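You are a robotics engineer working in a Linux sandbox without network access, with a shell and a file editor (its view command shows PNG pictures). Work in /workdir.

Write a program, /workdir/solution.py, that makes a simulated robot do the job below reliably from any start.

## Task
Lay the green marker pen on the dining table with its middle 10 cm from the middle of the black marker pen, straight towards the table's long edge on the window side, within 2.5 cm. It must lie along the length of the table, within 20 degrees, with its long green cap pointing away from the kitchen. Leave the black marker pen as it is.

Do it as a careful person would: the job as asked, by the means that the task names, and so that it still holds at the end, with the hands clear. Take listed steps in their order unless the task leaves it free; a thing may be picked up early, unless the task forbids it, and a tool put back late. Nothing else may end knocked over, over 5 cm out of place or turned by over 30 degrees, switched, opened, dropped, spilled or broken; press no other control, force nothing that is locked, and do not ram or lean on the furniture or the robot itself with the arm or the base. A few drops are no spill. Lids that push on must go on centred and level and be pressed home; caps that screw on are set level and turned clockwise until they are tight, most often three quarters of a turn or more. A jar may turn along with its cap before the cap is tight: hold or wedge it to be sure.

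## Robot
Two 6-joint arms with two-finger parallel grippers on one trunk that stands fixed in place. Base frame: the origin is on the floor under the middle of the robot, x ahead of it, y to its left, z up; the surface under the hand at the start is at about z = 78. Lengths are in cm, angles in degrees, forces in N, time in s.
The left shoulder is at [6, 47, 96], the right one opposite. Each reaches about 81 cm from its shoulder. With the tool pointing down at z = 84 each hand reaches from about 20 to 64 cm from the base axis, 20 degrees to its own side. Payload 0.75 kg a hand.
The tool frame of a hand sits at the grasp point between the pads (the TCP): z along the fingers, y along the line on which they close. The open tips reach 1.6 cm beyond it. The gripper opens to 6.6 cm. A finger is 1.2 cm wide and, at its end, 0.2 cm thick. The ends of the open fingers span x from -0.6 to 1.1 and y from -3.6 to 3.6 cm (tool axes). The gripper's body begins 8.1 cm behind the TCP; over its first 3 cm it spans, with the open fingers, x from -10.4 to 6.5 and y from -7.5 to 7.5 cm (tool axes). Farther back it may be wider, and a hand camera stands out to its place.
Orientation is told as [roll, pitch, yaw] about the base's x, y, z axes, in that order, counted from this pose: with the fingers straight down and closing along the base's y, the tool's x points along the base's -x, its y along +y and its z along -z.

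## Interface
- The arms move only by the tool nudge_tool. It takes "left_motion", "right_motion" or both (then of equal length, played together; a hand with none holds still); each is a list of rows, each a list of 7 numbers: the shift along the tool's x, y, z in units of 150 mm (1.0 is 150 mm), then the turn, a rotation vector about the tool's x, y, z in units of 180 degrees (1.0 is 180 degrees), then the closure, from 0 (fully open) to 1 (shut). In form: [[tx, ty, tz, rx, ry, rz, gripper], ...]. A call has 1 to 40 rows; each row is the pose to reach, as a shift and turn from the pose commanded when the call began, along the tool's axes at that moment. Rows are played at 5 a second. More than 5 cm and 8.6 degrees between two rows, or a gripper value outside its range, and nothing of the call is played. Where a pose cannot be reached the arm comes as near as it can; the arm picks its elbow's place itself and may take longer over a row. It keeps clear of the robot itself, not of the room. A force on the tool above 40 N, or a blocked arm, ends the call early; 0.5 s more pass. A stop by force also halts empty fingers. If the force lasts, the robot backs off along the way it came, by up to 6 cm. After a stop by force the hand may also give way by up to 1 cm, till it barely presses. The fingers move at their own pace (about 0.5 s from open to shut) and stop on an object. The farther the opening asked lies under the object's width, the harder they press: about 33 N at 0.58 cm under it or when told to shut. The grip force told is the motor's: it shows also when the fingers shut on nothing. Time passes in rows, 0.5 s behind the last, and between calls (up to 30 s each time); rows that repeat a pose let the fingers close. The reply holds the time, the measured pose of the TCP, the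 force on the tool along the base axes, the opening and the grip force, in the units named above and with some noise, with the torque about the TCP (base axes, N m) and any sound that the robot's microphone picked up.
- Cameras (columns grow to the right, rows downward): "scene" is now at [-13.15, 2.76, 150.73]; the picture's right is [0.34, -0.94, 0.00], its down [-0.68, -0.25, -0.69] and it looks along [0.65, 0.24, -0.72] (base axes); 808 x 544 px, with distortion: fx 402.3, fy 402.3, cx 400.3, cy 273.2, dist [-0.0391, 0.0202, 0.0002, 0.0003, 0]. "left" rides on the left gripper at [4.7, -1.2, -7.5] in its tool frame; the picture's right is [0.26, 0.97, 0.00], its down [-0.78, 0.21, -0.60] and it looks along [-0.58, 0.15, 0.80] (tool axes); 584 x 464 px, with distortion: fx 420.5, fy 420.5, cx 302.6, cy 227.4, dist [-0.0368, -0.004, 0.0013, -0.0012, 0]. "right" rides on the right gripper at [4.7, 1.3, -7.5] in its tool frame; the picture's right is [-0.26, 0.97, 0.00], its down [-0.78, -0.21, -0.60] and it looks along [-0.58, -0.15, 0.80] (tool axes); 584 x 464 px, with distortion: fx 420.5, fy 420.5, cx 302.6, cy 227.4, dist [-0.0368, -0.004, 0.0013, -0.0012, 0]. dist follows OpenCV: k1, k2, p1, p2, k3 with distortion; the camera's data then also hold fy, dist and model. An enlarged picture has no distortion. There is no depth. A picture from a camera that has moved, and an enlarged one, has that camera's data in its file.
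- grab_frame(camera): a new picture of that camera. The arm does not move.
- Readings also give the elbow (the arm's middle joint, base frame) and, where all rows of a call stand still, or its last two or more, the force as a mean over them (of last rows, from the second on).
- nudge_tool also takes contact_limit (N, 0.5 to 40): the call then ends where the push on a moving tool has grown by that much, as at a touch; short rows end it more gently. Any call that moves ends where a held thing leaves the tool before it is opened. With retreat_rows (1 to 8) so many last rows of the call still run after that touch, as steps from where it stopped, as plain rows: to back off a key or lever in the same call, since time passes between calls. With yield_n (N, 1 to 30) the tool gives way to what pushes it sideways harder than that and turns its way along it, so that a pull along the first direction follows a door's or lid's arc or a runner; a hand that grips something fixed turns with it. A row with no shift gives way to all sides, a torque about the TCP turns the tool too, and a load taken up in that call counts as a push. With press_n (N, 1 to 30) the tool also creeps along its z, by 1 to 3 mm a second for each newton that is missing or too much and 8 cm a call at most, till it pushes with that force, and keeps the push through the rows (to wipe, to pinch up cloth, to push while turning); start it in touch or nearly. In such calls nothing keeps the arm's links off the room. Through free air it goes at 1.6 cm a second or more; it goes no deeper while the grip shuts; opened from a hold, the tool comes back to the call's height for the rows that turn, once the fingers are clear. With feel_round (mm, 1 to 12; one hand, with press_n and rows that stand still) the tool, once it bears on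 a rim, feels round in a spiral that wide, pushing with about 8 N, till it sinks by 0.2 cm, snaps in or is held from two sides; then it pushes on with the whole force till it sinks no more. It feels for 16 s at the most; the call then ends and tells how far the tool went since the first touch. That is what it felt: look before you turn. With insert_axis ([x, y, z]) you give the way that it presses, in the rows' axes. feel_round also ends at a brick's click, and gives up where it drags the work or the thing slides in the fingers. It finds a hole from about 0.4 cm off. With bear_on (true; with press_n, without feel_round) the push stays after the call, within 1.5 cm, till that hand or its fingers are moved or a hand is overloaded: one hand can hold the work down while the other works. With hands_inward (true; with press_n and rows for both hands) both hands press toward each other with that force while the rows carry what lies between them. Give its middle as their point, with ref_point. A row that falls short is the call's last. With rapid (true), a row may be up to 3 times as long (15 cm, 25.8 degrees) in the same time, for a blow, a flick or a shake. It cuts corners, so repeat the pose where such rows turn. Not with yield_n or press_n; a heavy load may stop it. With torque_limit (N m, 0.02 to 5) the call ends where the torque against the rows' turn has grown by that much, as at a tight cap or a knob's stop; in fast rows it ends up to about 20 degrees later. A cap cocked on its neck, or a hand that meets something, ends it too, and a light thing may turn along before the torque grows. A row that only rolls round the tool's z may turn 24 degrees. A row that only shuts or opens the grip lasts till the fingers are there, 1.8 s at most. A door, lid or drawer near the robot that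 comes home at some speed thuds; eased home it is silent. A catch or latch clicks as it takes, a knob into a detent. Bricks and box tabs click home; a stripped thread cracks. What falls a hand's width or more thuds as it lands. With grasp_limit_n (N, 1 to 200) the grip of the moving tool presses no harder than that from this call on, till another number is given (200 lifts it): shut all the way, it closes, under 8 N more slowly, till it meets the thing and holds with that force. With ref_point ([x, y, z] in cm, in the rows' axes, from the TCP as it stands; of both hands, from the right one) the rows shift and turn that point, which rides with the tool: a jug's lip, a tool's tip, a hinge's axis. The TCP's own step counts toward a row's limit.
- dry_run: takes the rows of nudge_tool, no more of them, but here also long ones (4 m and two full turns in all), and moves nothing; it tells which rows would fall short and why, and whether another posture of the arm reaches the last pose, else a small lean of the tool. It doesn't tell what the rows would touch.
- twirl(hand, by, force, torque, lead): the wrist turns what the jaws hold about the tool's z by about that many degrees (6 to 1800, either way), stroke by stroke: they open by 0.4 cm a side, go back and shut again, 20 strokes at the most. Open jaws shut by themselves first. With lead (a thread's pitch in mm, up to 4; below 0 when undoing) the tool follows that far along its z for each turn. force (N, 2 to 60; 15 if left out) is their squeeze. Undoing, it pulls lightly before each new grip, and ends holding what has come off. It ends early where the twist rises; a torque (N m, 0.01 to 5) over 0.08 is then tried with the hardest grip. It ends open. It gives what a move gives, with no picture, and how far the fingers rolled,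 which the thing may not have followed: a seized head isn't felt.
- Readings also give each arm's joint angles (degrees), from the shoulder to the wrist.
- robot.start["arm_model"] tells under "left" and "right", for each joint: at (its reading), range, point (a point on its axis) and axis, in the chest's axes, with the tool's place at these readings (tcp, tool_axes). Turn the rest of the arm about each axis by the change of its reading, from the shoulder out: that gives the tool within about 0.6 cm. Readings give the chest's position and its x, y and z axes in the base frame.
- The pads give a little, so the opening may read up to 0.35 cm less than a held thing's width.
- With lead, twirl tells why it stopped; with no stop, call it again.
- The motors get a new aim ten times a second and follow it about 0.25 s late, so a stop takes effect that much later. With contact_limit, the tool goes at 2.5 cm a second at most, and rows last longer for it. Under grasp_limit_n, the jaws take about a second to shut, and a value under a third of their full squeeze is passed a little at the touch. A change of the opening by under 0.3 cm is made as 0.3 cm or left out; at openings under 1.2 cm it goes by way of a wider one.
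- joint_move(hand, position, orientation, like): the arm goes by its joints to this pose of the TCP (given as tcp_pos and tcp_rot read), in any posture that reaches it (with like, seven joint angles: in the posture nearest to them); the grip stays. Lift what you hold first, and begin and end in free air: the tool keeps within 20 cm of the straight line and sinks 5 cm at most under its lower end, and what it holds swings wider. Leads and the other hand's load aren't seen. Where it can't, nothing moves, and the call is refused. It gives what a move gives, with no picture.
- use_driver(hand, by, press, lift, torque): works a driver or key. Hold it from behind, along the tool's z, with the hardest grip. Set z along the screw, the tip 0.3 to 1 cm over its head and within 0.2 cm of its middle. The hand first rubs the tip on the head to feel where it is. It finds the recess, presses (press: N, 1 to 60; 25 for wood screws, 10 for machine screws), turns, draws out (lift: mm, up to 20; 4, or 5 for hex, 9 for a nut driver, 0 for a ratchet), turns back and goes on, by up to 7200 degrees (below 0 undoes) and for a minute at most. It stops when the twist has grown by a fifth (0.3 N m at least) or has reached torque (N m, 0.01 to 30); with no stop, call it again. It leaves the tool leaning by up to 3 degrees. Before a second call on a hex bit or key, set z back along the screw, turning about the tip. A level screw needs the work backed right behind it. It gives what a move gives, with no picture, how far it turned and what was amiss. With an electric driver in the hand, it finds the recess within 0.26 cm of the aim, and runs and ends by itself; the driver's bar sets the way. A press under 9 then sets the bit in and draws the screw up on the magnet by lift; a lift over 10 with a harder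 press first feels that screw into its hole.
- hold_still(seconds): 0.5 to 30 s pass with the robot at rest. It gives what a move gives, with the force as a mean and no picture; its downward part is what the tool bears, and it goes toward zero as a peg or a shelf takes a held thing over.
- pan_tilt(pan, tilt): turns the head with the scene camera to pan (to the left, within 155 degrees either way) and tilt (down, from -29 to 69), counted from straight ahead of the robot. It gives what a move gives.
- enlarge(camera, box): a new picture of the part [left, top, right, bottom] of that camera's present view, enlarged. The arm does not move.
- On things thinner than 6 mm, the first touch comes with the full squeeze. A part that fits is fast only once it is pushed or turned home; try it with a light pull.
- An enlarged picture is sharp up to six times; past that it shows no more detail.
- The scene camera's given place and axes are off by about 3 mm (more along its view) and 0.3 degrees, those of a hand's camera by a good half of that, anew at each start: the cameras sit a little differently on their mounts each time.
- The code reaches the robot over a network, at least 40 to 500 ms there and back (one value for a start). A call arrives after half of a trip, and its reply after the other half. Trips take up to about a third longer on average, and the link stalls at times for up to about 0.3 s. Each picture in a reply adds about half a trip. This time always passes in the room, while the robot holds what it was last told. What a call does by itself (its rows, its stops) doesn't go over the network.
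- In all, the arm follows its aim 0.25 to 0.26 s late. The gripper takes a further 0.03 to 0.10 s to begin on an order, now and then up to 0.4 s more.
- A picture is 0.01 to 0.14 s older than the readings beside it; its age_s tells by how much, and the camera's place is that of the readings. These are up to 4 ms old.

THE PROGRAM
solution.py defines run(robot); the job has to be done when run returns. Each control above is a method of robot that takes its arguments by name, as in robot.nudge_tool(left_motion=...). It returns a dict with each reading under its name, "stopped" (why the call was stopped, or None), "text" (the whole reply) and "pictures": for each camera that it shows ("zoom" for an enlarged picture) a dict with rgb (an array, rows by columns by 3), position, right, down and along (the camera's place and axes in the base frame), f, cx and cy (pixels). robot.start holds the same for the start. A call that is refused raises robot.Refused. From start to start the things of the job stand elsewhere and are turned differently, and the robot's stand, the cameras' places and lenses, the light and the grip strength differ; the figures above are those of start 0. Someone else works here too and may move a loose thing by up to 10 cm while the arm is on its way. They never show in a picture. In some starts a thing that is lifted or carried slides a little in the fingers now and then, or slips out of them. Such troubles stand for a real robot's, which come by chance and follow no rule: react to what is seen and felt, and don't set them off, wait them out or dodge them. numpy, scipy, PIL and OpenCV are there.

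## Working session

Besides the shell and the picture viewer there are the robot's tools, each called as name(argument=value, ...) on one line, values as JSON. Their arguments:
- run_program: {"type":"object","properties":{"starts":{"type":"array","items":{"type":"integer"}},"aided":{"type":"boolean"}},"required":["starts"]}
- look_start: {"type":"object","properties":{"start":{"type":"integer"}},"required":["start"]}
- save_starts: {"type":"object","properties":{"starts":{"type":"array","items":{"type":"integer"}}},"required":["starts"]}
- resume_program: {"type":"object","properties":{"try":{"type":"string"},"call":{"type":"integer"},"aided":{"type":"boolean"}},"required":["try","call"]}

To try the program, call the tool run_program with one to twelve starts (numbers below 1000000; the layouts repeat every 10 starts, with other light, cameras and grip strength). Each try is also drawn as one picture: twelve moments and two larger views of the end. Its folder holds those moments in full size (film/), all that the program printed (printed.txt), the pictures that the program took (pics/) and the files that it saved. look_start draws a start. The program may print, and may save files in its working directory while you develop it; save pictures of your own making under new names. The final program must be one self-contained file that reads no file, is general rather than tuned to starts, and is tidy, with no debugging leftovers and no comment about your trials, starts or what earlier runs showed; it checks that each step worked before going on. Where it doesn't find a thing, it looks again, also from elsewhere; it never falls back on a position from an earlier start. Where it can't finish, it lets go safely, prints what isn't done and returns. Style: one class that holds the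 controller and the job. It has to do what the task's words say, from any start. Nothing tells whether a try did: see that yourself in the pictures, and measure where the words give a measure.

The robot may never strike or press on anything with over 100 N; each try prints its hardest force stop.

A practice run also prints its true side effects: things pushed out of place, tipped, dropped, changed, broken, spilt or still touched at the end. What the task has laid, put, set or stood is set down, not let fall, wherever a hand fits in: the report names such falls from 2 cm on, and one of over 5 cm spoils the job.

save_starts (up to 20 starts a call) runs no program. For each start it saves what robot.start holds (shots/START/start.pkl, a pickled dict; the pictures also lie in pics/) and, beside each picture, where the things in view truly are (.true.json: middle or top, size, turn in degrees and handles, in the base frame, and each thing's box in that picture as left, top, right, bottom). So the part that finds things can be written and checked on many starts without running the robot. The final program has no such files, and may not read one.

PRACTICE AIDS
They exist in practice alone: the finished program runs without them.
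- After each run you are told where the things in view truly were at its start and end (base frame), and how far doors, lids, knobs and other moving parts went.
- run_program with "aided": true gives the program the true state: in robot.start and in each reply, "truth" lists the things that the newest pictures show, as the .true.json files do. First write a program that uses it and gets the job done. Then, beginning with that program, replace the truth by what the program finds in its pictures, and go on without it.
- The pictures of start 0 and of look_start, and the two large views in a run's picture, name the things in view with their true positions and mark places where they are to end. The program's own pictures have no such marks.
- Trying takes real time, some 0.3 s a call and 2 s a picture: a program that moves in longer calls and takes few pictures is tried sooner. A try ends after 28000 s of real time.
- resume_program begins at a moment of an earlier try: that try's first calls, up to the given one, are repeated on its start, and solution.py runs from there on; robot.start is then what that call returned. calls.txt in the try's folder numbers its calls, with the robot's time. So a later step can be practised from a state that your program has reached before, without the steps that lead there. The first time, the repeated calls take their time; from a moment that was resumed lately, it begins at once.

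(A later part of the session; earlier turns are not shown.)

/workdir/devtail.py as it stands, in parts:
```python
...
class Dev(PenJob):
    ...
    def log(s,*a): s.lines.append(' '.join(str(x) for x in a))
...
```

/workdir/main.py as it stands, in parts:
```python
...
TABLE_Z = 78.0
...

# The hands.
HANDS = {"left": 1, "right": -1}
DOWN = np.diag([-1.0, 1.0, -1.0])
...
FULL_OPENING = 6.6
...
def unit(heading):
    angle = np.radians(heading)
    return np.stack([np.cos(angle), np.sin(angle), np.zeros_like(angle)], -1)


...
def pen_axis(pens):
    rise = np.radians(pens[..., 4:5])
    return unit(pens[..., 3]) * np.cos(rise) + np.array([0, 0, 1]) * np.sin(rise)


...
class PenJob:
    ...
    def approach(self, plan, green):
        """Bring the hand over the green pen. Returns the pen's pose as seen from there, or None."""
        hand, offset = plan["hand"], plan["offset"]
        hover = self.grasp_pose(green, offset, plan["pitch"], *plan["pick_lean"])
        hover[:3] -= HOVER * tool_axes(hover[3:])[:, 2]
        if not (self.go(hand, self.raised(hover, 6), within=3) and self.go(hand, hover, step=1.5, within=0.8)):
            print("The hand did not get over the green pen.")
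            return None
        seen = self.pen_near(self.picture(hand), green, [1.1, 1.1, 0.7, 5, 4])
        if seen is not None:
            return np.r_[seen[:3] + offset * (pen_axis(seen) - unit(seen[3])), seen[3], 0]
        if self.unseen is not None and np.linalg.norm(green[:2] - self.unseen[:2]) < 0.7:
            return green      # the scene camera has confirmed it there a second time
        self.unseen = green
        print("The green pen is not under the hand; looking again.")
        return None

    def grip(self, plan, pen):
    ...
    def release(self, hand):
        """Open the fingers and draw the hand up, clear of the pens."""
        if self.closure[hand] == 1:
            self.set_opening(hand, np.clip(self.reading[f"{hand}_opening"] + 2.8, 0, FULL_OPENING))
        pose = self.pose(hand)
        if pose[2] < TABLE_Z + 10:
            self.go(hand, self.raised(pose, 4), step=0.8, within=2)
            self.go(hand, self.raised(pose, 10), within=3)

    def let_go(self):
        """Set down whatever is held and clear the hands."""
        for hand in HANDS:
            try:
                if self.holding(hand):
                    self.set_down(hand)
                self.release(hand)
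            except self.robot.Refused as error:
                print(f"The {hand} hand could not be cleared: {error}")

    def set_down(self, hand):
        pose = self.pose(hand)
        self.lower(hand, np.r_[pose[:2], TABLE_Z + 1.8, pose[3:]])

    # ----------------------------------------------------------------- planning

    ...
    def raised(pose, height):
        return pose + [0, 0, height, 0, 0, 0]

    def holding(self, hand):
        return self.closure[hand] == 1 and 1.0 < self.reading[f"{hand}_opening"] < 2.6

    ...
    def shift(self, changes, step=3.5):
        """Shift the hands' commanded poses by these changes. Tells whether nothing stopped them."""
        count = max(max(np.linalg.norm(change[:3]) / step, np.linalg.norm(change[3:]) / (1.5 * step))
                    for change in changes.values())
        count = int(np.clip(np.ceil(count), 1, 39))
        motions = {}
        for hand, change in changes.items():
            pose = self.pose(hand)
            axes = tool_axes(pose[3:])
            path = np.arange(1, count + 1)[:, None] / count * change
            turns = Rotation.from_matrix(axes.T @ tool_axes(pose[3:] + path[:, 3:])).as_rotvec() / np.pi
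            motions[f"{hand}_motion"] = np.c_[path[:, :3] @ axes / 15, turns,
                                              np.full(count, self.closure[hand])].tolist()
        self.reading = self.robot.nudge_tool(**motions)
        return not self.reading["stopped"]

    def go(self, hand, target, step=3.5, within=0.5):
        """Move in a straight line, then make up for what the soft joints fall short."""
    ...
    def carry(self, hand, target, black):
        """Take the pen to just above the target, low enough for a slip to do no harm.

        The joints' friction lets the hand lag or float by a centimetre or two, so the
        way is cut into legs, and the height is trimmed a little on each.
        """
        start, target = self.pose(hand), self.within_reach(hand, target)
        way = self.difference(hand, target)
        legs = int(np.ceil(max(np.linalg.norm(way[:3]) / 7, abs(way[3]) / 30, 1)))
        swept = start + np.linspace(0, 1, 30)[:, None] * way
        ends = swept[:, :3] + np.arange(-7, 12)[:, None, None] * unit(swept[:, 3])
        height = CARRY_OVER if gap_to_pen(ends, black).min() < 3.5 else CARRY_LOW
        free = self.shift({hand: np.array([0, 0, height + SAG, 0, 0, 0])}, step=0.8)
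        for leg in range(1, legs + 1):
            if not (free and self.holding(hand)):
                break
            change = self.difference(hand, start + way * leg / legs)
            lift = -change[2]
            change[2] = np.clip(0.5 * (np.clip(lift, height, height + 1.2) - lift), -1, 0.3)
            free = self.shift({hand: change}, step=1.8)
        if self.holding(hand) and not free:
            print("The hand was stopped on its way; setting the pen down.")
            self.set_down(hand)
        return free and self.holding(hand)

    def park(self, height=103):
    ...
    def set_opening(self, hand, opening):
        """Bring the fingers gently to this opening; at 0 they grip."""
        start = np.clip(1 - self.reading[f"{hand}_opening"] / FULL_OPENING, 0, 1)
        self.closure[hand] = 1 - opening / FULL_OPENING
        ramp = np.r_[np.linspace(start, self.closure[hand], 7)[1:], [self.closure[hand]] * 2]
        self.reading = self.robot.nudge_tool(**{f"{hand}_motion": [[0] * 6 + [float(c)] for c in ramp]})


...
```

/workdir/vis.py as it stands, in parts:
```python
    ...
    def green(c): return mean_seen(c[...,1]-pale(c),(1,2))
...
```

run_program(starts=[71,52,56,54,53,49])

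```text
start 71: the program ran to its end; ended at 104 s after 92 calls; force stops 0; side effects: none; picture: runs/012_start71/film.png
truly, at the start (base frame, cm): marker pen middle [51.6, 6.1, 78.9], turned 130.0 degrees; marker pen middle [56.2, -9.1, 78.9], turned -180.0 degrees
truly, at the end (base frame, cm): marker pen middle [56.1, 1.0, 78.9], turned 179.0 degrees; dining table top top [116.0, -7.5, 78.0], turned 90.0 degrees
FAKE -4 0 0 0 0
T [ 48.86   9.63 -50.69] [55.77 -8.73 -0.53] left -2.0 30.0 [ 0.  0. -6.  0.] [55.86  1.27 -0.5 ]
T [58.77 -0.71  0.77] [55.77 -8.74 -0.52] right -5.0 40.0 [0. 0. 6. 0.] [55.86  1.26 -0.5 ]
Done: the green pen lies 0.1 cm and 1 degrees from its goal.

start 52: the program ran to its end; ended at 95 s after 75 calls; force stops 0; side effects: none; picture: runs/012_start52/film.png
truly, at the start (base frame, cm): marker pen middle [45.1, -10.1, 78.9], turned 130.0 degrees; marker pen middle [49.1, -32.5, 78.9], turned -180.0 degrees
truly, at the end (base frame, cm): marker pen middle [49.3, -22.3, 78.9], turned -179.0 degrees; marker pen middle [49.1, -32.5, 78.9], turned -180.0 degrees; potted fern middle [23.2, 78.6, 115.0], turned 90.0 degrees
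FAKE 0 2.5 12 0 0
T [ 46.82  -8.83 -38.48] [ 49.   -32.99   0.04] right 0.0 5.0 [0. 0. 0. 0.] [ 49.   -22.99   0.  ]
T [ 47.34 -24.47 -10.17] [ 49.   -32.99   0.02] right 0.0 0.0 [0. 0. 0. 0.] [ 49.   -22.99   0.  ]
Done: the green pen lies 0.4 cm and 1 degrees from its goal.

start 56: the program ran to its end; ended at 94 s after 77 calls; force stops 0; side effects: none; picture: runs/012_start56/film.png
truly, at the start (base frame, cm): marker pen middle [45.2, -1.0, 78.9], turned 130.0 degrees; marker pen middle [56.3, -35.6, 78.9], turned -180.0 degrees
truly, at the end (base frame, cm): marker pen middle [56.6, -25.6, 78.8], turned -178.0 degrees; marker pen middle [56.3, -35.6, 78.9], turned -180.0 degrees
FAKE 0 0 0 -4 5
T [ 45.54  -1.06 -50.47] [ 52.51 -30.87  -0.02] right 0.0 -10.0 [6. 0. 6. 0.] [ 52.51 -20.87   0.  ]
T [ 52.72 -20.97   0.84] [ 56.5  -35.86  -0.08] right 0.0 0.0 [0. 0. 0. 0.] [ 56.5  -25.86   0.  ]
Done: the green pen lies 0.4 cm and 2 degrees from its goal.

start 54: the program ran to its end; ended at 78 s after 59 calls; force stops 0; side effects: none; picture: runs/012_start54/film.png
truly, at the start (base frame, cm): marker pen middle [47.6, 5.2, 78.9], turned 130.0 degrees
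truly, at the end (base frame, cm): marker pen middle [72.2, 11.1, 78.9], turned 172.0 degrees
FAKE 0 7 0 0 0
T [ 52.72   9.64 -50.28] [72.15  0.99  0.09] left -5.0 35.0 [  0.   0. -12.   0.] [72.15 10.99  0.  ]
The green pen is not under the hand; looking again.
T [ 47.34   5.17 -50.28] [72.15  1.    0.08] left -4.0 35.0 [  0.   0. -12.  -8.] [72.15 11.    0.  ]
Done: the green pen lies 0.3 cm and 9 degrees from its goal.

start 53: the program ran to its end; ended at 150 s after 99 calls; force stops 0; side effects: none; picture: runs/012_start53/film.png
truly, at the start (base frame, cm): marker pen middle [55.1, 2.6, 78.9], turned 130.0 degrees; marker pen middle [57.5, -22.6, 78.9], turned -180.0 degrees
truly, at the end (base frame, cm): marker pen middle [57.4, -11.8, 78.9], turned -178.0 degrees; marker pen middle [57.5, -22.6, 78.9], turned -180.0 degrees
FAKE -7.8 0 0 0 0
T [ 49.1    8.6  -50.17] [ 56.49 -22.43  -0.98] left -1.0 25.0 [0. 0. 0. 0.] [46.   0.   0.5]
The green pen is not under the hand; looking again.
T [ 54.09   2.61 -50.17] [ 56.51 -22.59   1.22] left -2.0 25.0 [0. 0. 0. 0.] [46.   0.   0.5]
T [45.79  0.01  1.32] [ 56.51 -22.59   1.26] right -1.0 25.0 [0. 0. 0. 0.] [ 56.43 -12.59   0.5 ]
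Done: the green pen lies 0.7 cm and 1 degrees from its goal.

start 49: the program ran to its end; ended at 147 s after 95 calls; force stops 0; side effects: none; picture: runs/012_start49/film.png
truly, at the start (base frame, cm): marker pen middle [51.1, 5.7, 78.9], turned 130.0 degrees; marker pen middle [62.0, -28.1, 78.9], turned -180.0 degrees
truly, at the end (base frame, cm): marker pen middle [62.2, -18.1, 78.9], turned -178.0 degrees; marker pen middle [62.0, -28.1, 78.9], turned -180.0 degrees
FAKE 2.5 0 0 0 0
T [ 52.65   3.63 -49.99] [ 62.05 -28.24   0.11] left -1.0 25.0 [0. 0. 0. 0.] [46.  0.  0.]
The green pen is not under the hand; looking again.
T [ 51.04   5.55 -49.99] [ 62.05 -28.25   0.12] left -1.0 25.0 [0. 0. 0. 0.] [46.  0.  0.]
T [46.   -0.86 -0.03] [ 62.05 -28.24   0.12] right -2.0 20.0 [0. 0. 0. 0.] [ 62.05 -18.24   0.  ]
Done: the green pen lies 0.2 cm and 2 degrees from its goal.
```

```bash
cd /workdir && grep -A14 -E "^  grip 0 " runs/012_start56/log.txt | grep -E "grip|pic|fit" | head -12 | cut -c1-110; python3 - <<'EOF'
import pickle,cv2,glob,re
P=pickle.load(open('/workdir/runs/012_start56/pics.pkl','rb'))
cv2.imwrite('/workdir/v/relook56.png',P[6]['pic']['rgb'][...,::-1]); print([ (i,p['camera'],p['box']) for i,p in enumerate(P)][:9])
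for f in sorted(glob.glob('/workdir/runs/01[12]*/log.txt')):
    out=[]
    for blk in re.findall(r'  grip 0 (.*?)CARRY from',open(f).read(),re.S):
        m=re.findall(r'fit black \[(.*?)\] (\S+)',blk)
        out.append((len(m),m[-1][1] if len(m)==7 else max(x[1] for x in m)))
    print(f.split('/')[-2],out)
EOF
```

```text
  grip 0 1.55 33.1 [ 44.97  -1.38  79.99 -48.8  -10.35   5.51] [-19.8, -21.1, 3.5] None
  pic 5 right None
  pic 6 scene [388, 253, 663, 437]
    fit black [  66.21  -10.16   78.9  -103.48    0.  ] 0.63
    fit black [ 65.47  -9.74  78.9  -18.17   0.  ] 0.62
    fit black [ 56.54 -34.81  78.9  138.5    0.  ] 0.56
    fit black [ 50.78 -11.71  78.9  -53.31   0.  ] 0.59
    fit black [ 64.26 -13.76  78.9   61.79   0.  ] 0.57
    fit black [  44.38   -9.46   78.9  -123.49    0.  ] 0.53
  grip 0 1.55 33.1 [ 52.38 -20.46  79.62   1.7   -0.     0.6 ] [17.6, 11.8, 6.7] None
  pic 12 right None
  pic 13 scene [404, 241, 679, 425]
[(0, 'scene', None), (1, 'scene', [188, 178, 643, 484]), (2, 'scene', [334, 321, 475, 416]), (3, 'scene', [471, 285, 612, 380]), (4, 'right', None), (5, 'right', None), (6, 'scene', [388, 253, 663, 437]), (7, 'right', None), (8, 'scene', [188, 178, 643, 484])]
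011_start25 [(7, '0.95'), (7, '0.95'), (7, '0.95')]
011_start29 [(7, '0.93'), (7, '0.94')]
011_start35 [(7, '0.94'), (7, '0.94')]
011_start37 [(7, '0.92'), (7, '0.92')]
011_start38 [(7, '0.95'), (7, '0.96'), (7, '0.82')]
011_start39 [(7, '0.94'), (7, '0.94')]
011_start40 [(7, '0.94'), (7, '0.94')]
011_start42 [(7, '0.92')]
011_start43 [(7, '0.93'), (7, '0.93')]
011_start45 [(7, '0.94'), (7, '0.95'), (7, '0.95')]
011_start46 [(6, '0.61')]
011_start47 [(7, '0.96'), (7, '0.96')]
012_start49 [(7, '0.93'), (7, '0.93')]
012_start52 [(6, '0.62'), (6, '0.62')]
012_start53 [(7, '0.9'), (7, '0.9')]
012_start54 [(7, '0.96')]
012_start56 [(6, '0.63'), (7, '0.95')]
012_start71 [(7, '0.95'), (6, '0.61')]
```

View /workdir/v/relook56.png

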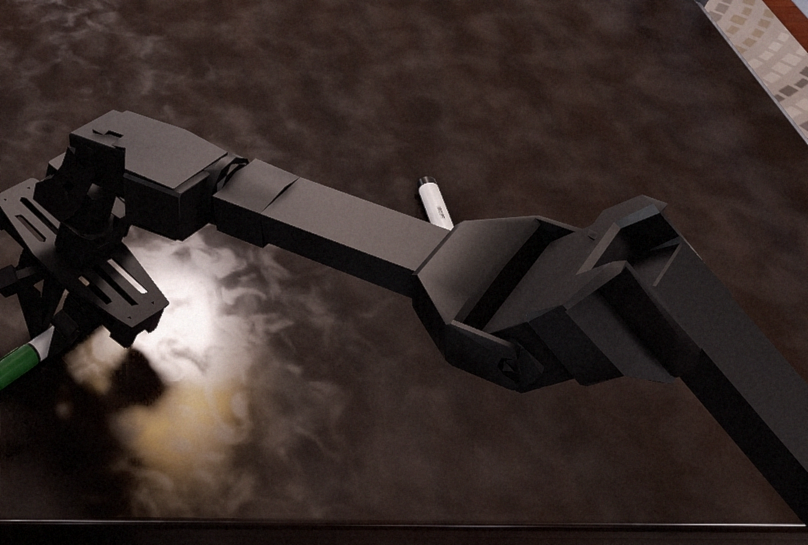

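```bash
cd /workdir && grep -A14 -E "^  grip 0 " runs/011_start38/log.txt | grep -E "grip|pic|fit" | tail -12 | cut -c1-110; python3 - <<'EOF'
import pickle,cv2
P=pickle.load(open('/workdir/runs/011_start38/pics.pkl','rb'))
print([ (i,p['camera'],p['box']) for i,p in enumerate(P)][18:])
cv2.imwrite('/workdir/v/relook38.png',P[22]['pic']['rgb'][...,::-1])
EOF
```

```text
    fit black [ 69.82 -24.74  78.9    0.26   0.  ] 0.96
  grip 0 1.92 32.5 [ 64.71 -15.89  79.45  -5.82  45.2    0.28] [-6.7, -5.2, 4.4] None
  pic 21 right None
  pic 22 scene [346, 199, 647, 402]
    fit black [ 69.93 -24.82  78.9    0.59   0.  ] 0.82
    fit black [ 63.4  -15.09  78.9  -14.93   0.  ] 0.7
    fit black [ 79.95 -16.52  78.9   -0.     0.  ] 0.64
    fit black [46.02 -9.6  78.9  17.14  0.  ] 0.56
    fit black [55.65 -9.56 78.9  34.31  0.  ] 0.54
    fit black [ 79.71 -18.87  78.9    4.73   0.  ] 0.53
  pic 23 scene [419, 248, 574, 352]
    fit black [ 69.84 -24.82  78.9    0.38   0.  ] 0.82
[(18, 'scene', [380, 244, 535, 348]), (19, 'scene', [419, 248, 574, 352]), (20, 'right', None), (21, 'right', None), (22, 'scene', [346, 199, 647, 402]), (23, 'scene', [419, 248, 574, 352]), (24, 'right', None), (25, 'scene', [167, 169, 666, 505]), (26, 'scene', [378, 248, 533, 353]), (27, 'scene', [419, 248, 574, 352])]
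```

View /workdir/v/relook38.png

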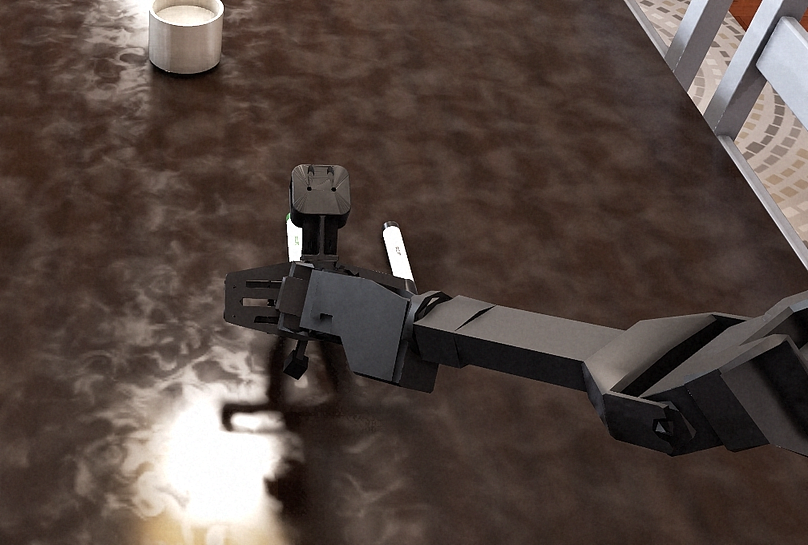

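```bash
cd /workdir && python3 - <<'EOF'
s=open('main.py').read()
def rep(a,b):
    global s
    assert s.count(a)==1,(s.count(a),a)
    s=s.replace(a,b)
def between(a,b,new):
    global s
    i=s.index(a); j=s.index(b,i); s=s[:i]+new+s[j:]
between('''        if seen is not None:
            return np.r_[seen[:3] + offset''','''        self.unseen = green
''','''        confirmed = self.unseen is not None and np.linalg.norm(green[:2] - self.unseen[:2]) < 0.7
        if seen is not None and (confirmed or np.linalg.norm(seen[:2] - green[:2]) < DISAGREEMENT):
            return np.r_[seen[:3] + offset * (pen_axis(seen) - unit(seen[3])), seen[3], 0]
        if confirmed:
            return green      # the scene camera has now shown it there twice
''')
rep('''
# The hands.''','''DISAGREEMENT = 2.8            # between a hand's and the scene camera; beyond it the pen was moved

# The hands.''')
between('''        if self.closure[hand] == 1:
            self.set_opening(hand, np.clip''','''    def set_down(self, hand):''','''        if self.closure[hand] == 1:
            opening = np.clip(self.reading[f"{hand}_opening"] + 2.8, 0, FULL_OPENING)
            self.set_opening(hand, opening)
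            if self.reading[f"{hand}_opening"] < opening - 1.5:
                raise RuntimeError(f"the {hand} hand did not open")
        pose = self.pose(hand)
        if pose[2] < TABLE_Z + 10:
            self.go(hand, self.raised(pose, 4), step=0.8, within=2)
            if not self.go(hand, self.raised(pose, 10), within=3):
                raise RuntimeError(f"the {hand} hand could not be lifted")

    def let_go(self):
        """Set down whatever is held and clear the hands."""
        for hand in HANDS:
            try:
                if self.holding(hand):
                    self.set_down(hand)
                self.release(hand)
            except (RuntimeError, self.robot.Refused) as error:
                print(f"The {hand} hand could not be cleared: {error}")

''')
open('main.py','w').write(s)
EOF
sed -n 1,345p main.py; awk 'length>120' main.py
```

```text
"""Lay the green marker pen 10 cm from the black one, towards the window.

Lengths are in cm, angles in degrees, all in the base frame.
A pen pose is [x, y, z, heading, rise]: its middle and its direction from cap to tail.
A tool pose is [x, y, z, yaw, pitch, roll]: pitch leans the fingers forward, about the
line on which they close, and roll leans them sideways.
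"""
import itertools

import cv2
import numpy as np
from scipy.ndimage import median_filter
from scipy.spatial.transform import Rotation

# The job.
SPACING = 10.0
GOOD = (1.4, 12.0)            # distance and angle from the goal that need no correction
ALLOWED = (2.2, 18.0)         # the task's limits, less the error of the measurement
ROUNDS = 10

# The table and the pens.
TABLE_Z = 78.0
PEN_Z = TABLE_Z + 0.9
PEN_RADIUS = 0.86
CAP_RADIUS = 0.91
PEN_HALF = 6.75
BARREL = (-1.88, 5.92)        # the white part, between the long cap and the short plug
SCENE_MATCH = 0.68            # least score of a pen in a close scene picture
CLUTTERED_MATCH = 0.86        # the same with an arm in view, whose parts can look like a pen
HAND_MATCH = 0.5              # the same in a hand's picture, where it is seen at a slant
DISAGREEMENT = 2.8            # between a hand's and the scene camera; beyond it the pen was moved

# The hands.
HANDS = {"left": 1, "right": -1}
DOWN = np.diag([-1.0, 1.0, -1.0])
PLAIN_POSTURE = [0, 0, 0, 90, 0, 90, 0]   # joint angles, the forearm and the hand not rolled
FULL_OPENING = 6.6
FINGERTIPS = np.array([[x, y, 1.6] for x in (-0.6, 1.1) for y in (-0.9, 0.9)])
BODY = np.array([[x, y, -8.1] for x in (-10.4, 6.5) for y in (-7.5, 7.5)])
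GRASP_OPENING = 4.8
HOVER = 5.0                   # back along the fingers, for the last look before a grasp
CARRY_LOW, CARRY_OVER = 1.2, 2.7   # least lift of a carried pen; more where the black pen is crossed
SAG = 2.4                     # how far friction can hold the hand below its command
LEAST_SLIDE = 1.0             # a smaller slide in the fingers is within the error of seeing it
TOUCH = 5.0                   # N beyond the joints' friction


def unit(heading):
    angle = np.radians(heading)
    return np.stack([np.cos(angle), np.sin(angle), np.zeros_like(angle)], -1)


def wrap(angle):
    return (angle + 180) % 360 - 180


def tool_axes(angles):
    """The tool's axes, as columns, for [yaw, pitch, roll] or an array of them."""
    euler = np.asarray(angles, float)[..., [0, 2, 1]] * [1, 1, -1]
    return Rotation.from_euler("ZXY", euler, degrees=True).as_matrix() @ DOWN


def pen_axis(pens):
    rise = np.radians(pens[..., 4:5])
    return unit(pens[..., 3]) * np.cos(rise) + np.array([0, 0, 1]) * np.sin(rise)


def gap_to_pen(points, pen):
    """Distance from points to a pen's axis, seen from above."""
    offset, axis = points[..., :2] - pen[:2], unit(pen[3])[:2]
    along = np.clip(offset @ axis, -PEN_HALF, PEN_HALF)
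    return np.linalg.norm(offset - along[..., None] * axis, axis=-1)


def project(picture, points):
    """Columns and rows of points in a picture; NaN for those behind the camera."""
    axes = np.float32([picture["right"], picture["down"], picture["along"]])
    x, y, z = np.moveaxis(np.float32(points - picture["position"]) @ axes.T, -1, 0)
    z = np.where(z > 0.5, z, np.nan)
    x, y = x / z, y / z
    if picture.get("dist") is not None:
        k1, k2, p1, p2, k3 = map(float, picture["dist"])
        r = x * x + y * y
        gain = np.where(r < 3, 1 + r * (k1 + r * (k2 + r * k3)), np.nan)
        x, y = (x * gain + 2 * p1 * x * y + p2 * (r + 2 * x * x),
                y * gain + 2 * p2 * x * y + p1 * (r + 2 * y * y))
    return picture["cx"] + picture["f"] * x, picture["cy"] + picture.get("fy", picture["f"]) * y


def sample(picture, points, layer="log"):
    """A layer of the picture at a grid of points; NaN where they are out of view."""
    u, v = (np.float32(np.nan_to_num(a, nan=-9)) for a in project(picture, points))
    return cv2.remap(picture[layer], u, v, cv2.INTER_LINEAR, borderValue=(np.nan,) * 4)


def mean_seen(values, axis):
    seen = np.isfinite(values)
    return np.where(seen, values, 0).sum(axis) / np.maximum(seen.sum(axis), 1e-9)


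def paleness(colours):
    """Log brightness without the green channel, so that either cap is dark."""
    return (colours[..., 0] + colours[..., 2]) / 2


def greenness(colours):
    return colours[..., 1] - paleness(colours)


class PenJob:
    def __init__(self, robot):
        self.robot = robot
        self.reading = robot.start
        self.closure = {hand: 0.0 for hand in HANDS}
        self.random = np.random.default_rng(0)
        self.shoulder = {}
        for hand in HANDS:
            model = robot.start["arm_model"][hand]
            shoulder, elbow, wrist = (np.array(model["point"][i]) for i in (1, 3, 5))
            self.shoulder[hand] = shoulder + robot.start["chest position"]
            self.arm_length = np.linalg.norm(elbow - shoulder) + np.linalg.norm(wrist - elbow)
            self.hand_length = np.linalg.norm(model["tcp"] - wrist)
        self.scene = None
        self.table_edges = None
        self.to_window = None
        self.to_kitchen = None
        self.unseen = None    # where a hand's camera last failed to show the green pen
        self.fell = False     # whether the green pen last left the fingers by slipping

    # ------------------------------------------------------------------ the job

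    def run(self):
        try:
            problem = self.work()
        except (RuntimeError, self.robot.Refused) as error:
            problem = str(error)
        if problem:
            self.let_go()
            print(f"Not done: the green pen is not known to lie in its place; {problem}.")

    def work(self):
        """Look, move the pen and look again till it lies right. Returns what is amiss."""
        self.park()
        self.find_table()
        corrections = 0
        for left_over in range(ROUNDS, -1, -1):
            green, black = self.survey()
            goal = self.goal_beside(black)
            error = np.array([np.linalg.norm(green[:2] - goal[:2]), abs(wrap(green[3] - goal[3]))])
            report = f"{error[0]:.1f} cm and {error[1]:.0f} degrees from its goal"
            plan = self.plan(green, goal, black) if left_over else None
            if all(error < ALLOWED):
                if plan is None or not self.fell and (all(error < GOOD) or corrections >= 2):
                    print(f"Done: the green pen lies {report}.")
                    return None
                corrections += 1
            if plan is None:
                return f"it lies {report}" + (" and cannot be brought there" if left_over else "")
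            self.transfer(plan, green, black)
            self.park()

    def goal_beside(self, black):
        """The cap points away from the kitchen, so the tail points to it."""
        return np.r_[black[:2] + SPACING * self.to_window[:2], PEN_Z, self.to_kitchen, 0]

    def transfer(self, plan, green, black):
        """One pick and place. After any trouble the hand is emptied, for a new look."""
        hand = plan["hand"]
        seen = self.approach(plan, green)
        if seen is not None and self.grip(plan, seen):
            # What the hand's and the scene camera disagree by holds for the target, too.
            self.place(plan, plan["target"] + seen - green, black)
            self.fell = not self.holding(hand)
            if self.fell:
                print("The green pen slipped out; looking for it, to set it down properly.")
        self.release(hand)

    def approach(self, plan, green):
        """Bring the hand over the green pen. Returns the pen's pose as seen from there, or None."""
        hand, offset = plan["hand"], plan["offset"]
        hover = self.grasp_pose(green, offset, plan["pitch"], *plan["pick_lean"])
        hover[:3] -= HOVER * tool_axes(hover[3:])[:, 2]
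        if not (self.go(hand, self.raised(hover, 6), within=3) and self.go(hand, hover, step=1.5, within=0.8)):
            print("The hand did not get over the green pen.")
            return None
        seen = self.pen_near(self.picture(hand), green, [1.1, 1.1, 0.7, 5, 4])
        confirmed = self.unseen is not None and np.linalg.norm(green[:2] - self.unseen[:2]) < 0.7
        if seen is not None and (confirmed or np.linalg.norm(seen[:2] - green[:2]) < DISAGREEMENT):
            return np.r_[seen[:3] + offset * (pen_axis(seen) - unit(seen[3])), seen[3], 0]
        if confirmed:
            return green      # the scene camera has now shown it there twice
        self.unseen = green
        print("The green pen is not under the hand; looking again.")
        return None

    def grip(self, plan, pen):
        hand = plan["hand"]
        self.closure[hand] = 1 - GRASP_OPENING / FULL_OPENING
        if not self.lower(hand, self.grasp_pose(pen, plan["offset"], plan["pitch"], *plan["pick_lean"])):
            print("The fingers did not get down to the table; looking again.")
            return False
        self.set_opening(hand, 0)
        if not self.holding(hand):
            print("The fingers did not close on the green pen; looking again.")
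        return self.holding(hand)

    def place(self, plan, target, black):
        """Carry the gripped pen and lower it onto the target."""
        hand, offset, pitch, lean = plan["hand"], plan["offset"], plan["pitch"], plan["place_lean"]
        origin, gripped_at = self.pose(hand), self.middle_in_hand(plan)
        black_now = self.black_pen_now(black)
        if plan["final"]:
            target = target + np.r_[black_now[:2] - black[:2], 0, 0, 0]
        if not self.carry(hand, self.grasp_pose(target, offset, pitch, *lean), black_now):
            return
        slide = self.middle_in_hand(plan) - gripped_at
        if abs(slide) > LEAST_SLIDE:
            offset -= slide
        if self.lower(hand, self.grasp_pose(target, offset, pitch, *lean)) or not self.holding(hand):
            return
        print("The green pen could not be set down there; taking it back.")
        if self.carry(hand, origin, black_now):
            self.lower(hand, origin)

    def black_pen_now(self, black):
        """Someone may have moved the black pen. If the arm hides it, the last sight of it stands."""
        seen = self.find_pens(self.zoom(black, 0.35), ("black",), CLUTTERED_MATCH).get("black", black)
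        return seen if np.linalg.norm(seen[:2] - black[:2]) < 12 else black

    def middle_in_hand(self, plan):
        """How far along its axis the held pen is from its planned place in the fingers; NaN if unseen."""
        hand = plan["hand"]
        lying = np.array([0, 0, PEN_Z, 0, 0])
        planned, pose = self.grasp_pose(lying, plan["offset"], plan["pitch"]), self.pose(hand)
        turn = tool_axes(pose[3:]) @ tool_axes(planned[3:]).T
        middle, axis = pose[:3] + turn @ (lying[:3] - planned[:3]), turn[:, 0]
        guess = np.r_[middle, np.degrees([np.arctan2(axis[1], axis[0]), np.arcsin(axis[2])])]
        seen = self.pen_near(self.picture(hand), guess, [1.1, 1.1, 0.5, 3, 6])
        return np.nan if seen is None else (seen[:3] - middle) @ axis

    def release(self, hand):
        """Open the fingers and draw the hand up, clear of the pens."""
        if self.closure[hand] == 1:
            opening = np.clip(self.reading[f"{hand}_opening"] + 2.8, 0, FULL_OPENING)
            self.set_opening(hand, opening)
            if self.reading[f"{hand}_opening"] < opening - 1.5:
                raise RuntimeError(f"the {hand} hand did not open")
        pose = self.pose(hand)
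        if pose[2] < TABLE_Z + 10:
            self.go(hand, self.raised(pose, 4), step=0.8, within=2)
            if not self.go(hand, self.raised(pose, 10), within=3):
                raise RuntimeError(f"the {hand} hand could not be lifted")

    def let_go(self):
        """Set down whatever is held and clear the hands."""
        for hand in HANDS:
            try:
                if self.holding(hand):
                    self.set_down(hand)
                self.release(hand)
            except (RuntimeError, self.robot.Refused) as error:
                print(f"The {hand} hand could not be cleared: {error}")

    def set_down(self, hand):
        pose = self.pose(hand)
        self.lower(hand, np.r_[pose[:2], TABLE_Z + 1.8, pose[3:]])

    # ----------------------------------------------------------------- planning

    def plan(self, green, goal, black):
        """The next transfer: to the goal, or to a spot from where it can be reached."""
        best = self.plan_transfer(green, goal, black, final=True)
        best_cost = best["cost"]
        if np.linalg.norm(green[:2] - goal[:2]) < 5 and np.isfinite(best_cost):
            return best
        for x, y in itertools.product(np.arange(38, 63, 4.0), np.arange(-24, 25, 4.0)):
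            spot = np.array([x, y, PEN_Z, goal[3], 0])
            if self.table_margin(spot[:3]) < PEN_HALF + 6 or gap_to_pen(spot, black) < 12:
                continue
            first = self.plan_transfer(green, spot, black, final=False)
            cost = 3 + first["cost"] + 0.02 * np.linalg.norm(spot[:2] - goal[:2])
            if cost < best_cost:
                cost += self.plan_transfer(spot, goal, black, final=True)["cost"]
            if cost < best_cost:
                best, best_cost = first, cost
        return best if np.isfinite(best_cost) else None

    def plan_transfer(self, start, target, black, final):
        """The easiest hand and grip for one transfer.

        Reach is gained by gripping nearer the cap, by pitching the tool, and by a lean:
        a small roll and turn of the tool, at the goal, at the start or at both.
        """
        leans = list(itertools.product((-12, -6, 0, 6, 12), (-8, -4, 0, 4, 8)))
        upright = (0, 0)
        pairs = [(upright if final else lean) + (lean if final else upright) for lean in leans]
        pairs += [lean + lean for lean in leans if final]
        grips = itertools.product((0, -1, -2, -4, -5), range(-20, 46, 5), pairs)
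        offset, pitch, *lean = np.array([(o, p, *pair) for o, p, pair in grips], float).T
        pick = self.grasp_pose(start, offset, pitch, *lean[:2])
        place = self.grasp_pose(target, offset, pitch, *lean[2:])
        effort = ((np.c_[offset, pitch, np.transpose(lean)] / [5, 35, 5, 4, 12, 6]) ** 2).sum(1)
        effort += self.crowding(pick, black) + self.crowding(place, black)
        costs = {hand: effort + self.strain(hand, pick) + self.strain(hand, place) for hand in HANDS}
        hand = min(HANDS, key=lambda name: costs[name].min())
        i = costs[hand].argmin()
        return dict(hand=hand, cost=costs[hand][i], target=target, final=final, offset=offset[i], pitch=pitch[i],
                    pick_lean=(lean[0][i], lean[1][i]), place_lean=(lean[2][i], lean[3][i]))

    @staticmethod
    def grasp_pose(pen, offset, pitch, roll=0.0, turn=0.0):
        """The tool's pose, its fingertips on the table, at an offset along a lying pen."""
        angles = np.stack(np.broadcast_arrays(pen[3] + turn, pitch, roll), -1)
        axes = tool_axes(angles)
        above_pen = TABLE_Z - PEN_Z - (axes[..., 2, :] @ FINGERTIPS.T).min(-1)
        point = pen[:3] + np.asarray(offset)[..., None] * unit(angles[..., 0])
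        return np.concatenate([point + (above_pen / axes[..., 2, 2])[..., None] * axes[..., 2], angles], -1)

    def arm_span(self, hand, poses):
        """From the shoulder to the wrist."""
        return poses[..., :3] - self.hand_length * tool_axes(poses[..., 3:])[..., 2] - self.shoulder[hand]

    def strain(self, hand, poses):
        """The cost of a stretched arm or a straight wrist; infinite beyond their safe range."""
        arm, fingers = self.arm_span(hand, poses), tool_axes(poses[:, 3:])[:, :, 2]
        spare = self.arm_length - np.linalg.norm(abs(arm) + [0, 0, CARRY_LOW + SAG], axis=1)
        bearing = np.degrees(np.arctan2(arm[:, 1], arm[:, 0]))
        span = np.linalg.norm(arm, axis=1)
        forearm_dip = np.arccos(np.minimum(span / self.arm_length, 1)) - np.arcsin(arm[:, 2] / span)
        # The sine of the wrist's bend below the forearm. Through zero, the forearm would roll over.
        bend = -fingers[:, 2] * np.cos(forearm_dip) - (fingers * unit(bearing)).sum(1) * np.sin(forearm_dip)
        cost = np.maximum(0, 1.8 - spare / 3) ** 2 + np.maximum(0, 2 - bend / 0.18) ** 2
        return np.where((spare > 1.5) & (bend > 0.17) & (abs(wrap(poses[:, 3] - bearing)) < 150), cost, np.inf)

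    def within_reach(self, hand, pose):
        """The pose, drawn towards the shoulder if the arm would be all but straight."""
        arm = self.arm_span(hand, pose)
        longest = np.sqrt((self.arm_length - 0.8) ** 2 - arm[2] ** 2)
        return pose - np.r_[arm[:2] * max(0, 1 - longest / np.linalg.norm(arm[:2])), 0, 0, 0, 0]

    @staticmethod
    def crowding(poses, black):
        """The cost of open fingers near the black pen, or of the gripper's body near the table."""
        axes = tool_axes(poses[:, 3:])
        fingers = poses[:, None, :3] + np.array([[0, -2.6, 1.6], [0, 2.6, 1.6]]) @ axes.transpose(0, 2, 1)
```

```bash
cd /workdir && python3 - <<'EOF'
s=open('main.py').read()
def rep(a,b):
    global s
    assert s.count(a)==1,(s.count(a),a)
    s=s.replace(a,b)
rep('''        """Shift the hands' commanded poses by these changes. Tells whether nothing stopped them."""''',
    '''        """Shift the hands' commanded poses. Tells whether nothing stopped them and no grip was lost."""''')
rep('''        return not self.reading["stopped"]
''','''        return not self.reading["stopped"] and all(self.closure[hand] < 1 or self.holding(hand) for hand in changes)
''')
rep('''            if not (free and self.holding(hand)):
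                break
''','''            if not free:
                break
''')
rep('''        return free and self.holding(hand)
''','''        return free
''')
rep('''    def grip(self, plan, pen):
''','''    def grip(self, plan, pen):
        """Lower the open fingers round the pen and shut them. Tells whether they hold it."""
''')
open('main.py','w').write(s)
EOF
cp main.py solution.py; sed -n '/# -* seeing/,$p' solution.py; python3 -m pyflakes solution.py 2>/dev/null; awk 'length>120' solution.py
```

```text
    # ------------------------------------------------------------------- seeing

    def picture(self, camera, box=None):
        if box is None:
            picture = self.robot.grab_frame(camera=camera)["pictures"][camera]
        else:
            picture = self.robot.enlarge(camera=camera, box=box)["pictures"]["zoom"]
        return dict(picture, log=np.log(cv2.GaussianBlur(np.float32(picture["rgb"]), (0, 0), 0.7) + 15))

    def look(self, pan, tilt):
        self.robot.pan_tilt(pan=pan, tilt=tilt)
        self.scene = self.picture("scene")

    def zoom(self, point, field):
        """An enlarged scene picture round a point; field is its half width per distance."""
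        rows, columns = self.scene["rgb"].shape[:2]
        size = np.array([columns, rows])
        half = np.minimum(field * self.scene["f"] * size / columns, size / 2)
        middle = np.clip(np.nan_to_num(project(self.scene, point[:3])), half, size - half)
        return self.picture("scene", [int(v) for v in np.r_[middle - half, middle + half]])

    def find_table(self):
        """Find the table's long edges, its near end and the side of the window."""
        for pan, tilt in ((0, 38), (0, 30), (10, 44), (-10, 34)):
            self.look(pan, tilt)
            if self.fit_table() and self.find_window():
                return
        raise RuntimeError("the table's edges and the window were not found")

    def fit_table(self):
        """Sweep three edges of a rectangle outwards from the spot in front of the robot."""
        origin, offsets = np.array([55, 0, TABLE_Z]), np.arange(0, 100, 0.5)

        def support(outward, along, span):
            points = origin + offsets[:, None, None] * outward + span[:, None] * along
            jump = sample(self.scene, points + 0.6 * outward) - sample(self.scene, points - 0.6 * outward)
            return mean_seen(np.clip(np.linalg.norm(cv2.blur(jump, (3, 1)), axis=-1) / 0.45, 0, 1) ** 2, 1)

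        def edges(heading):
            ahead, left = unit(heading), unit(heading + 90)
            long, short = np.arange(-15, 135, 2), np.arange(-30, 30, 2)
            return [(outward, support(outward, along, span)) for outward, along, span
                    in ((left, ahead, long), (-left, ahead, long), (-ahead, left, short))]

        def sharpness(heading):
            return sum((line - median_filter(line, 21)).max() for _, line in edges(heading))

        found = edges(max(np.arange(-45, 45, 0.5), key=sharpness))
        self.table_edges = [(outward, origin @ outward + offsets[np.argmax(line > max(0.55, 0.7 * line.max()))])
                            for outward, line in found]
        return min(line.max() for _, line in found) > 0.55

    def find_window(self):
        """The blinds tell the window from the bare wall. Facing the kitchen, it is on the left."""
        grey = np.float32(self.scene["rgb"]).mean(2)
        picture = dict(self.scene, detail=abs(grey - cv2.GaussianBlur(grey, (0, 0), 2)))
        ahead = -self.table_edges[2][0]
        wall = np.arange(60, 200, 2)[:, None, None] * ahead + np.arange(110, 160)[:, None] * [0, 0, 1]
        detail = [mean_seen(sample(picture, wall + (distance + 40) * outward, "detail"), None)
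                  for outward, distance in self.table_edges[:2]]
        self.to_window = self.table_edges[int(np.argmax(detail))][0]
        self.to_kitchen = wrap(np.degrees(np.arctan2(self.to_window[1], self.to_window[0])) - 90)
        return max(detail) > 2 * min(detail)

    def table_margin(self, points):
        return np.min([distance - points @ outward for outward, distance in self.table_edges], 0)

    def survey(self):
        """Both pens' poses. If one is missing, look again with the arms and the head elsewhere."""
        for attempt, (y, height) in enumerate(((-4, 103), (-30, 115), (25, 115), (-4, 95))):
            if attempt:
                self.park(height)
                self.look(y / 2, 42)
            pens = self.find_pens(self.zoom(np.array([58, y, TABLE_Z]), 0.58), ("green", "black"), SCENE_MATCH)
            if len(pens) == 2:
                return pens["green"], pens["black"]
        raise RuntimeError("no " + " and no ".join({"green", "black"} - set(pens)) + " pen was found")

    def find_pens(self, picture, colours, least_score):
        """Try a pen at every sharp step of brightness on the table; confirm it in a close view."""
        grid = np.stack(np.meshgrid(np.arange(25, 100, 0.3), np.arange(-70, 70, 0.3),
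                                    PEN_Z + PEN_RADIUS, indexing="ij"), -1)[:, :, 0]
        dx, dy = np.nan_to_num(np.gradient(cv2.GaussianBlur(paleness(sample(picture, grid)), (0, 0), 0.8)))
        steps = np.argsort(-np.hypot(dx, dy) * (self.table_margin(grid) > 2.5), axis=None)[:1200]
        turns = np.arange(-48, 49, 4)
        headings = (np.degrees(np.arctan2(dy.flat[steps], dx.flat[steps]))[:, None] + turns).ravel()
        middles = np.repeat(grid.reshape(-1, 3)[steps], len(turns), 0) - BARREL[0] * unit(headings)
        guesses = np.c_[middles - [0, 0, PEN_RADIUS], headings, np.zeros(len(headings))]
        pens = {}
        for colour in colours:
            scores, fits = self.pen_score(picture, guesses, colour), []
            for _ in range(6):
                guess = guesses[scores.argmax()]
                fits.append(self.fit_pen(picture, guess, colour))
                scores[(np.linalg.norm(guesses[:, :2] - guess[:2], axis=1) < 2)
                       & (abs(wrap(headings - guess[3])) < 25)] = 0
            pen, score = max(fits, key=lambda fit: fit[1])
            if score > least_score - 0.2:
                pen, score = self.fit_pen(self.zoom(pen, 0.18), pen, colour)
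            if score > least_score:
                pens[colour] = pen
        return pens

    def pen_near(self, picture, guess, spread):
        """The green pen's pose, if the picture shows it close to the guess."""
        def score(poses):
            return self.pen_score(picture, poses, "green") - 0.01 * (((poses - guess) / spread) ** 2).sum(1)

        guesses = guess + self.random.normal(size=(20000, 5)) * spread
        fits = [self.climb(score, pose, np.multiply(spread, 0.4)) for pose in guesses[np.argsort(-score(guesses))[:4]]]
        pen = max(fits, key=lambda fit: fit[1])[0]
        return pen if self.pen_score(picture, pen[None], "green")[0] > HAND_MATCH else None

    def fit_pen(self, picture, guess, colour):
        """The best pose of a lying pen near the guess, and its score."""
        return self.climb(lambda poses: self.pen_score(picture, poses, colour), guess, [0.35, 0.35, 0, 3, 0])

    def climb(self, score, pose, spread):
        """Climb to the best pose nearby, searching along the scatter of the better tries."""
        tries = pose + self.random.normal(size=(300, 5)) * spread
        for _ in range(14):
            tries[0] = pose
            scores = score(tries)
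            elite = tries[np.argsort(-scores)[:20]]
            pose = elite[0]
            tries = pose + self.random.normal(size=(300, 20)) @ (elite - pose) / 4
        return pose, scores.max()

    @staticmethod
    def pen_score(picture, poses, colour):
        """How much the picture looks like a pen of that colour at each pose, from 0 to 1."""
        axis = pen_axis(poses)
        facing = picture["position"] - poses[:, :3]
        facing -= axis * (facing * axis).sum(1, keepdims=True)
        facing /= np.linalg.norm(facing, axis=1, keepdims=True)
        frames = np.stack([axis, np.cross(axis, facing), facing], 1)

        def patch(along, across=(-0.5, -0.17, 0.17, 0.5)):
            s, u = (a.ravel() for a in np.meshgrid(along, across, indexing="ij"))
            surface = np.c_[s, u, np.sqrt(np.clip(PEN_RADIUS ** 2 - u * u, 0, None))]
            colours = sample(picture, poses[:, None, :3] + surface @ frames)
            return colours.reshape(len(poses), len(along), len(across), 3)

        def step(along):
            level = paleness(patch(along))
            return np.clip(np.nan_to_num(level[:, [3, 2]] - level[:, [0, 1]]) / 0.6, -1, 1).mean((1, 2))

        def outline(along, radius):
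            """Colours just inside and just outside both sides of the pen."""
            colours = patch(along, np.r_[radius + gaps, -radius - gaps])
            return colours[:, :, [0, 1, 4, 5]], colours[:, :, [3, 2, 7, 6]]

        def share(values, full):
            return mean_seen(np.clip(values / full, -1, 1), (1, 2))

        gaps = np.array([-0.25, -0.08, 0.08, 0.25])
        cap_stations = np.linspace(-5.9, -2.4, 5)
        barrel_stations = np.linspace(BARREL[0] + 0.5, BARREL[1] - 0.5, 8)
        cap, barrel = patch(cap_stations), patch(barrel_stations)
        white = mean_seen(barrel, (1, 2))[:, None, None]
        cap_in, cap_out = outline(cap_stations + 0.1, CAP_RADIUS)
        sides = np.concatenate([cap_in - cap_out, np.subtract(*outline(barrel_stations, PEN_RADIUS))], 1)
        green = np.clip(share(greenness(cap - white) - 0.08, 0.1) + 0.3, 0, 1)
        cues = [step(BARREL[0] + gaps), step(BARREL[1] - gaps), share(abs(paleness(sides)), 0.4),
                share(paleness(white - cap), 0.5), 1 - share(abs(paleness(barrel - white)), 0.3)]
        if colour == "green":
            cues += [green, share(greenness(cap_in - cap_out), 0.2)]
        else:
            # A black cap differs from the dark table by the highlights and shadows along it.
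            section = paleness(patch(np.linspace(-5.9, -3.2, 4), np.arange(-1.4, 1.5, 0.2))).mean(1)
            cues += [1 - green, np.nansum(abs(np.diff(section)), 1) / 2 - 0.15]
        return np.clip(cues, 0.02, 1).prod(0) ** 0.2

    # ------------------------------------------------------------------- moving

    def pose(self, hand):
        turn = Rotation.from_euler("xyz", self.reading[f"{hand}_tcp_rot"], degrees=True)
        yaw, roll, dip = turn.as_euler("ZXY", degrees=True)
        return np.r_[self.reading[f"{hand}_tcp_pos"], yaw, -dip, roll]

    @staticmethod
    def raised(pose, height):
        return pose + [0, 0, height, 0, 0, 0]

    def holding(self, hand):
        return self.closure[hand] == 1 and 1.0 < self.reading[f"{hand}_opening"] < 2.6

    def difference(self, hand, target):
        """From the hand's pose to the target, turning the way that the wrist's range allows."""
        def yaw_from_arm(pose):
            arm = pose[:3] - self.shoulder[hand]
            bearing = np.degrees(np.arctan2(arm[1], arm[0]))
            return bearing + wrap(pose[3] - bearing)

        pose = self.pose(hand)
        change = target - pose
        change[3] = yaw_from_arm(target) - yaw_from_arm(pose)
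        return change

    def shift(self, changes, step=3.5):
        """Shift the hands' commanded poses. Tells whether nothing stopped them and no grip was lost."""
        count = max(max(np.linalg.norm(change[:3]) / step, np.linalg.norm(change[3:]) / (1.5 * step))
                    for change in changes.values())
        count = int(np.clip(np.ceil(count), 1, 39))
        motions = {}
        for hand, change in changes.items():
            pose = self.pose(hand)
            axes = tool_axes(pose[3:])
            path = np.arange(1, count + 1)[:, None] / count * change
            turns = Rotation.from_matrix(axes.T @ tool_axes(pose[3:] + path[:, 3:])).as_rotvec() / np.pi
            motions[f"{hand}_motion"] = np.c_[path[:, :3] @ axes / 15, turns,
                                              np.full(count, self.closure[hand])].tolist()
        self.reading = self.robot.nudge_tool(**motions)
        return not self.reading["stopped"] and all(self.closure[hand] < 1 or self.holding(hand) for hand in changes)

    def go(self, hand, target, step=3.5, within=0.5):
        """Move in a straight line, then make up for what the soft joints fall short."""
        target = self.within_reach(hand, target)
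        for _ in range(4):
            if not self.shift({hand: self.difference(hand, target)}, step):
                return False
            miss = np.linalg.norm(self.difference(hand, target)[:3])
            if miss < within:
                break
        return miss < within + 1

    def carry(self, hand, target, black):
        """Take the pen to just above the target, low enough for a slip to do no harm.

        The joints' friction lets the hand lag or float by a centimetre or two, so the
        way is cut into legs, and the height is trimmed a little on each.
        """
        start, target = self.pose(hand), self.within_reach(hand, target)
        way = self.difference(hand, target)
        legs = int(np.ceil(max(np.linalg.norm(way[:3]) / 7, abs(way[3]) / 30, 1)))
        swept = start + np.linspace(0, 1, 30)[:, None] * way
        ends = swept[:, :3] + np.arange(-7, 12)[:, None, None] * unit(swept[:, 3])
        height = CARRY_OVER if gap_to_pen(ends, black).min() < 3.5 else CARRY_LOW
        free = self.shift({hand: np.array([0, 0, height + SAG, 0, 0, 0])}, step=0.8)
        for leg in range(1, legs + 1):
            if not free:
                break
            change = self.difference(hand, start + way * leg / legs)
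            lift = -change[2]
            change[2] = np.clip(0.5 * (np.clip(lift, height, height + 1.2) - lift), -1, 0.3)
            free = self.shift({hand: change}, step=1.8)
        if self.holding(hand) and not free:
            print("The hand was stopped on its way; setting the pen down.")
            self.set_down(hand)
        return free

    def park(self, height=103):
        """Both hands open and beside the table, out of the scene camera's way."""
        self.closure = {hand: 0.0 for hand in HANDS}
        targets = {hand: np.array([28, 44 * side, height, 0, 0, 0]) for hand, side in HANDS.items()}

        def remaining():
            changes = {hand: self.difference(hand, target) for hand, target in targets.items()}
            return {hand: change for hand, change in changes.items() if np.linalg.norm(change[:3]) > 3}

        for _ in range(2):
            if remaining():
                self.shift(remaining())
        for hand in remaining():
            # A joint is at its end: go by the joints instead.
            self.reading = self.robot.joint_move(hand=hand, position=targets[hand][:3].tolist(),
                                                 orientation=[0, 0, 0], like=PLAIN_POSTURE)
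        if remaining():
            raise RuntimeError("the arms could not be moved aside")

    def lower(self, hand, target):
        """Go down in small steps till the hand touches, then take the weight off again.

        Tells whether the touch came at the height of the table.
        """
        target = self.within_reach(hand, target)
        for _ in range(3):
            change = self.difference(hand, self.raised(target, 1.6))
            change[2] = min(0, change[2])
            if not self.shift({hand: change}, step=1.2):
                return False
            if np.linalg.norm(self.difference(hand, target)[:2]) < 0.5:
                break
        sinking, pressed = [], 0.0
        for _ in range(24):
            height = self.pose(hand)[2]
            change = self.difference(hand, target)
            steer = not pressed and np.linalg.norm(change[:2]) > 0.25
            change = np.r_[0.4 * steer * change[:2], -0.35, 0.3 * steer * change[3:]]
            if not self.shift({hand: change}):
                return False
            force, sunk = self.reading[f"{hand}_wrist_force"][2], height - self.pose(hand)[2]
            if sunk > 0.15:
                sinking.append(force)
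                pressed = 0.0
                continue
            pressed += 0.35 - sunk
            if force > (np.median(sinking[-3:]) if len(sinking) > 1 else 4) + TOUCH:
                self.shift({hand: np.array([0, 0, min(pressed, 1.2), 0, 0, 0])})
                return self.pose(hand)[2] < target[2] + 1.0
        return False

    def set_opening(self, hand, opening):
        """Bring the fingers gently to this opening; at 0 they grip."""
        start = np.clip(1 - self.reading[f"{hand}_opening"] / FULL_OPENING, 0, 1)
        self.closure[hand] = 1 - opening / FULL_OPENING
        ramp = np.r_[np.linspace(start, self.closure[hand], 7)[1:], [self.closure[hand]] * 2]
        self.reading = self.robot.nudge_tool(**{f"{hand}_motion": [[0] * 6 + [float(c)] for c in ramp]})


def run(robot):
    PenJob(robot).run()
```

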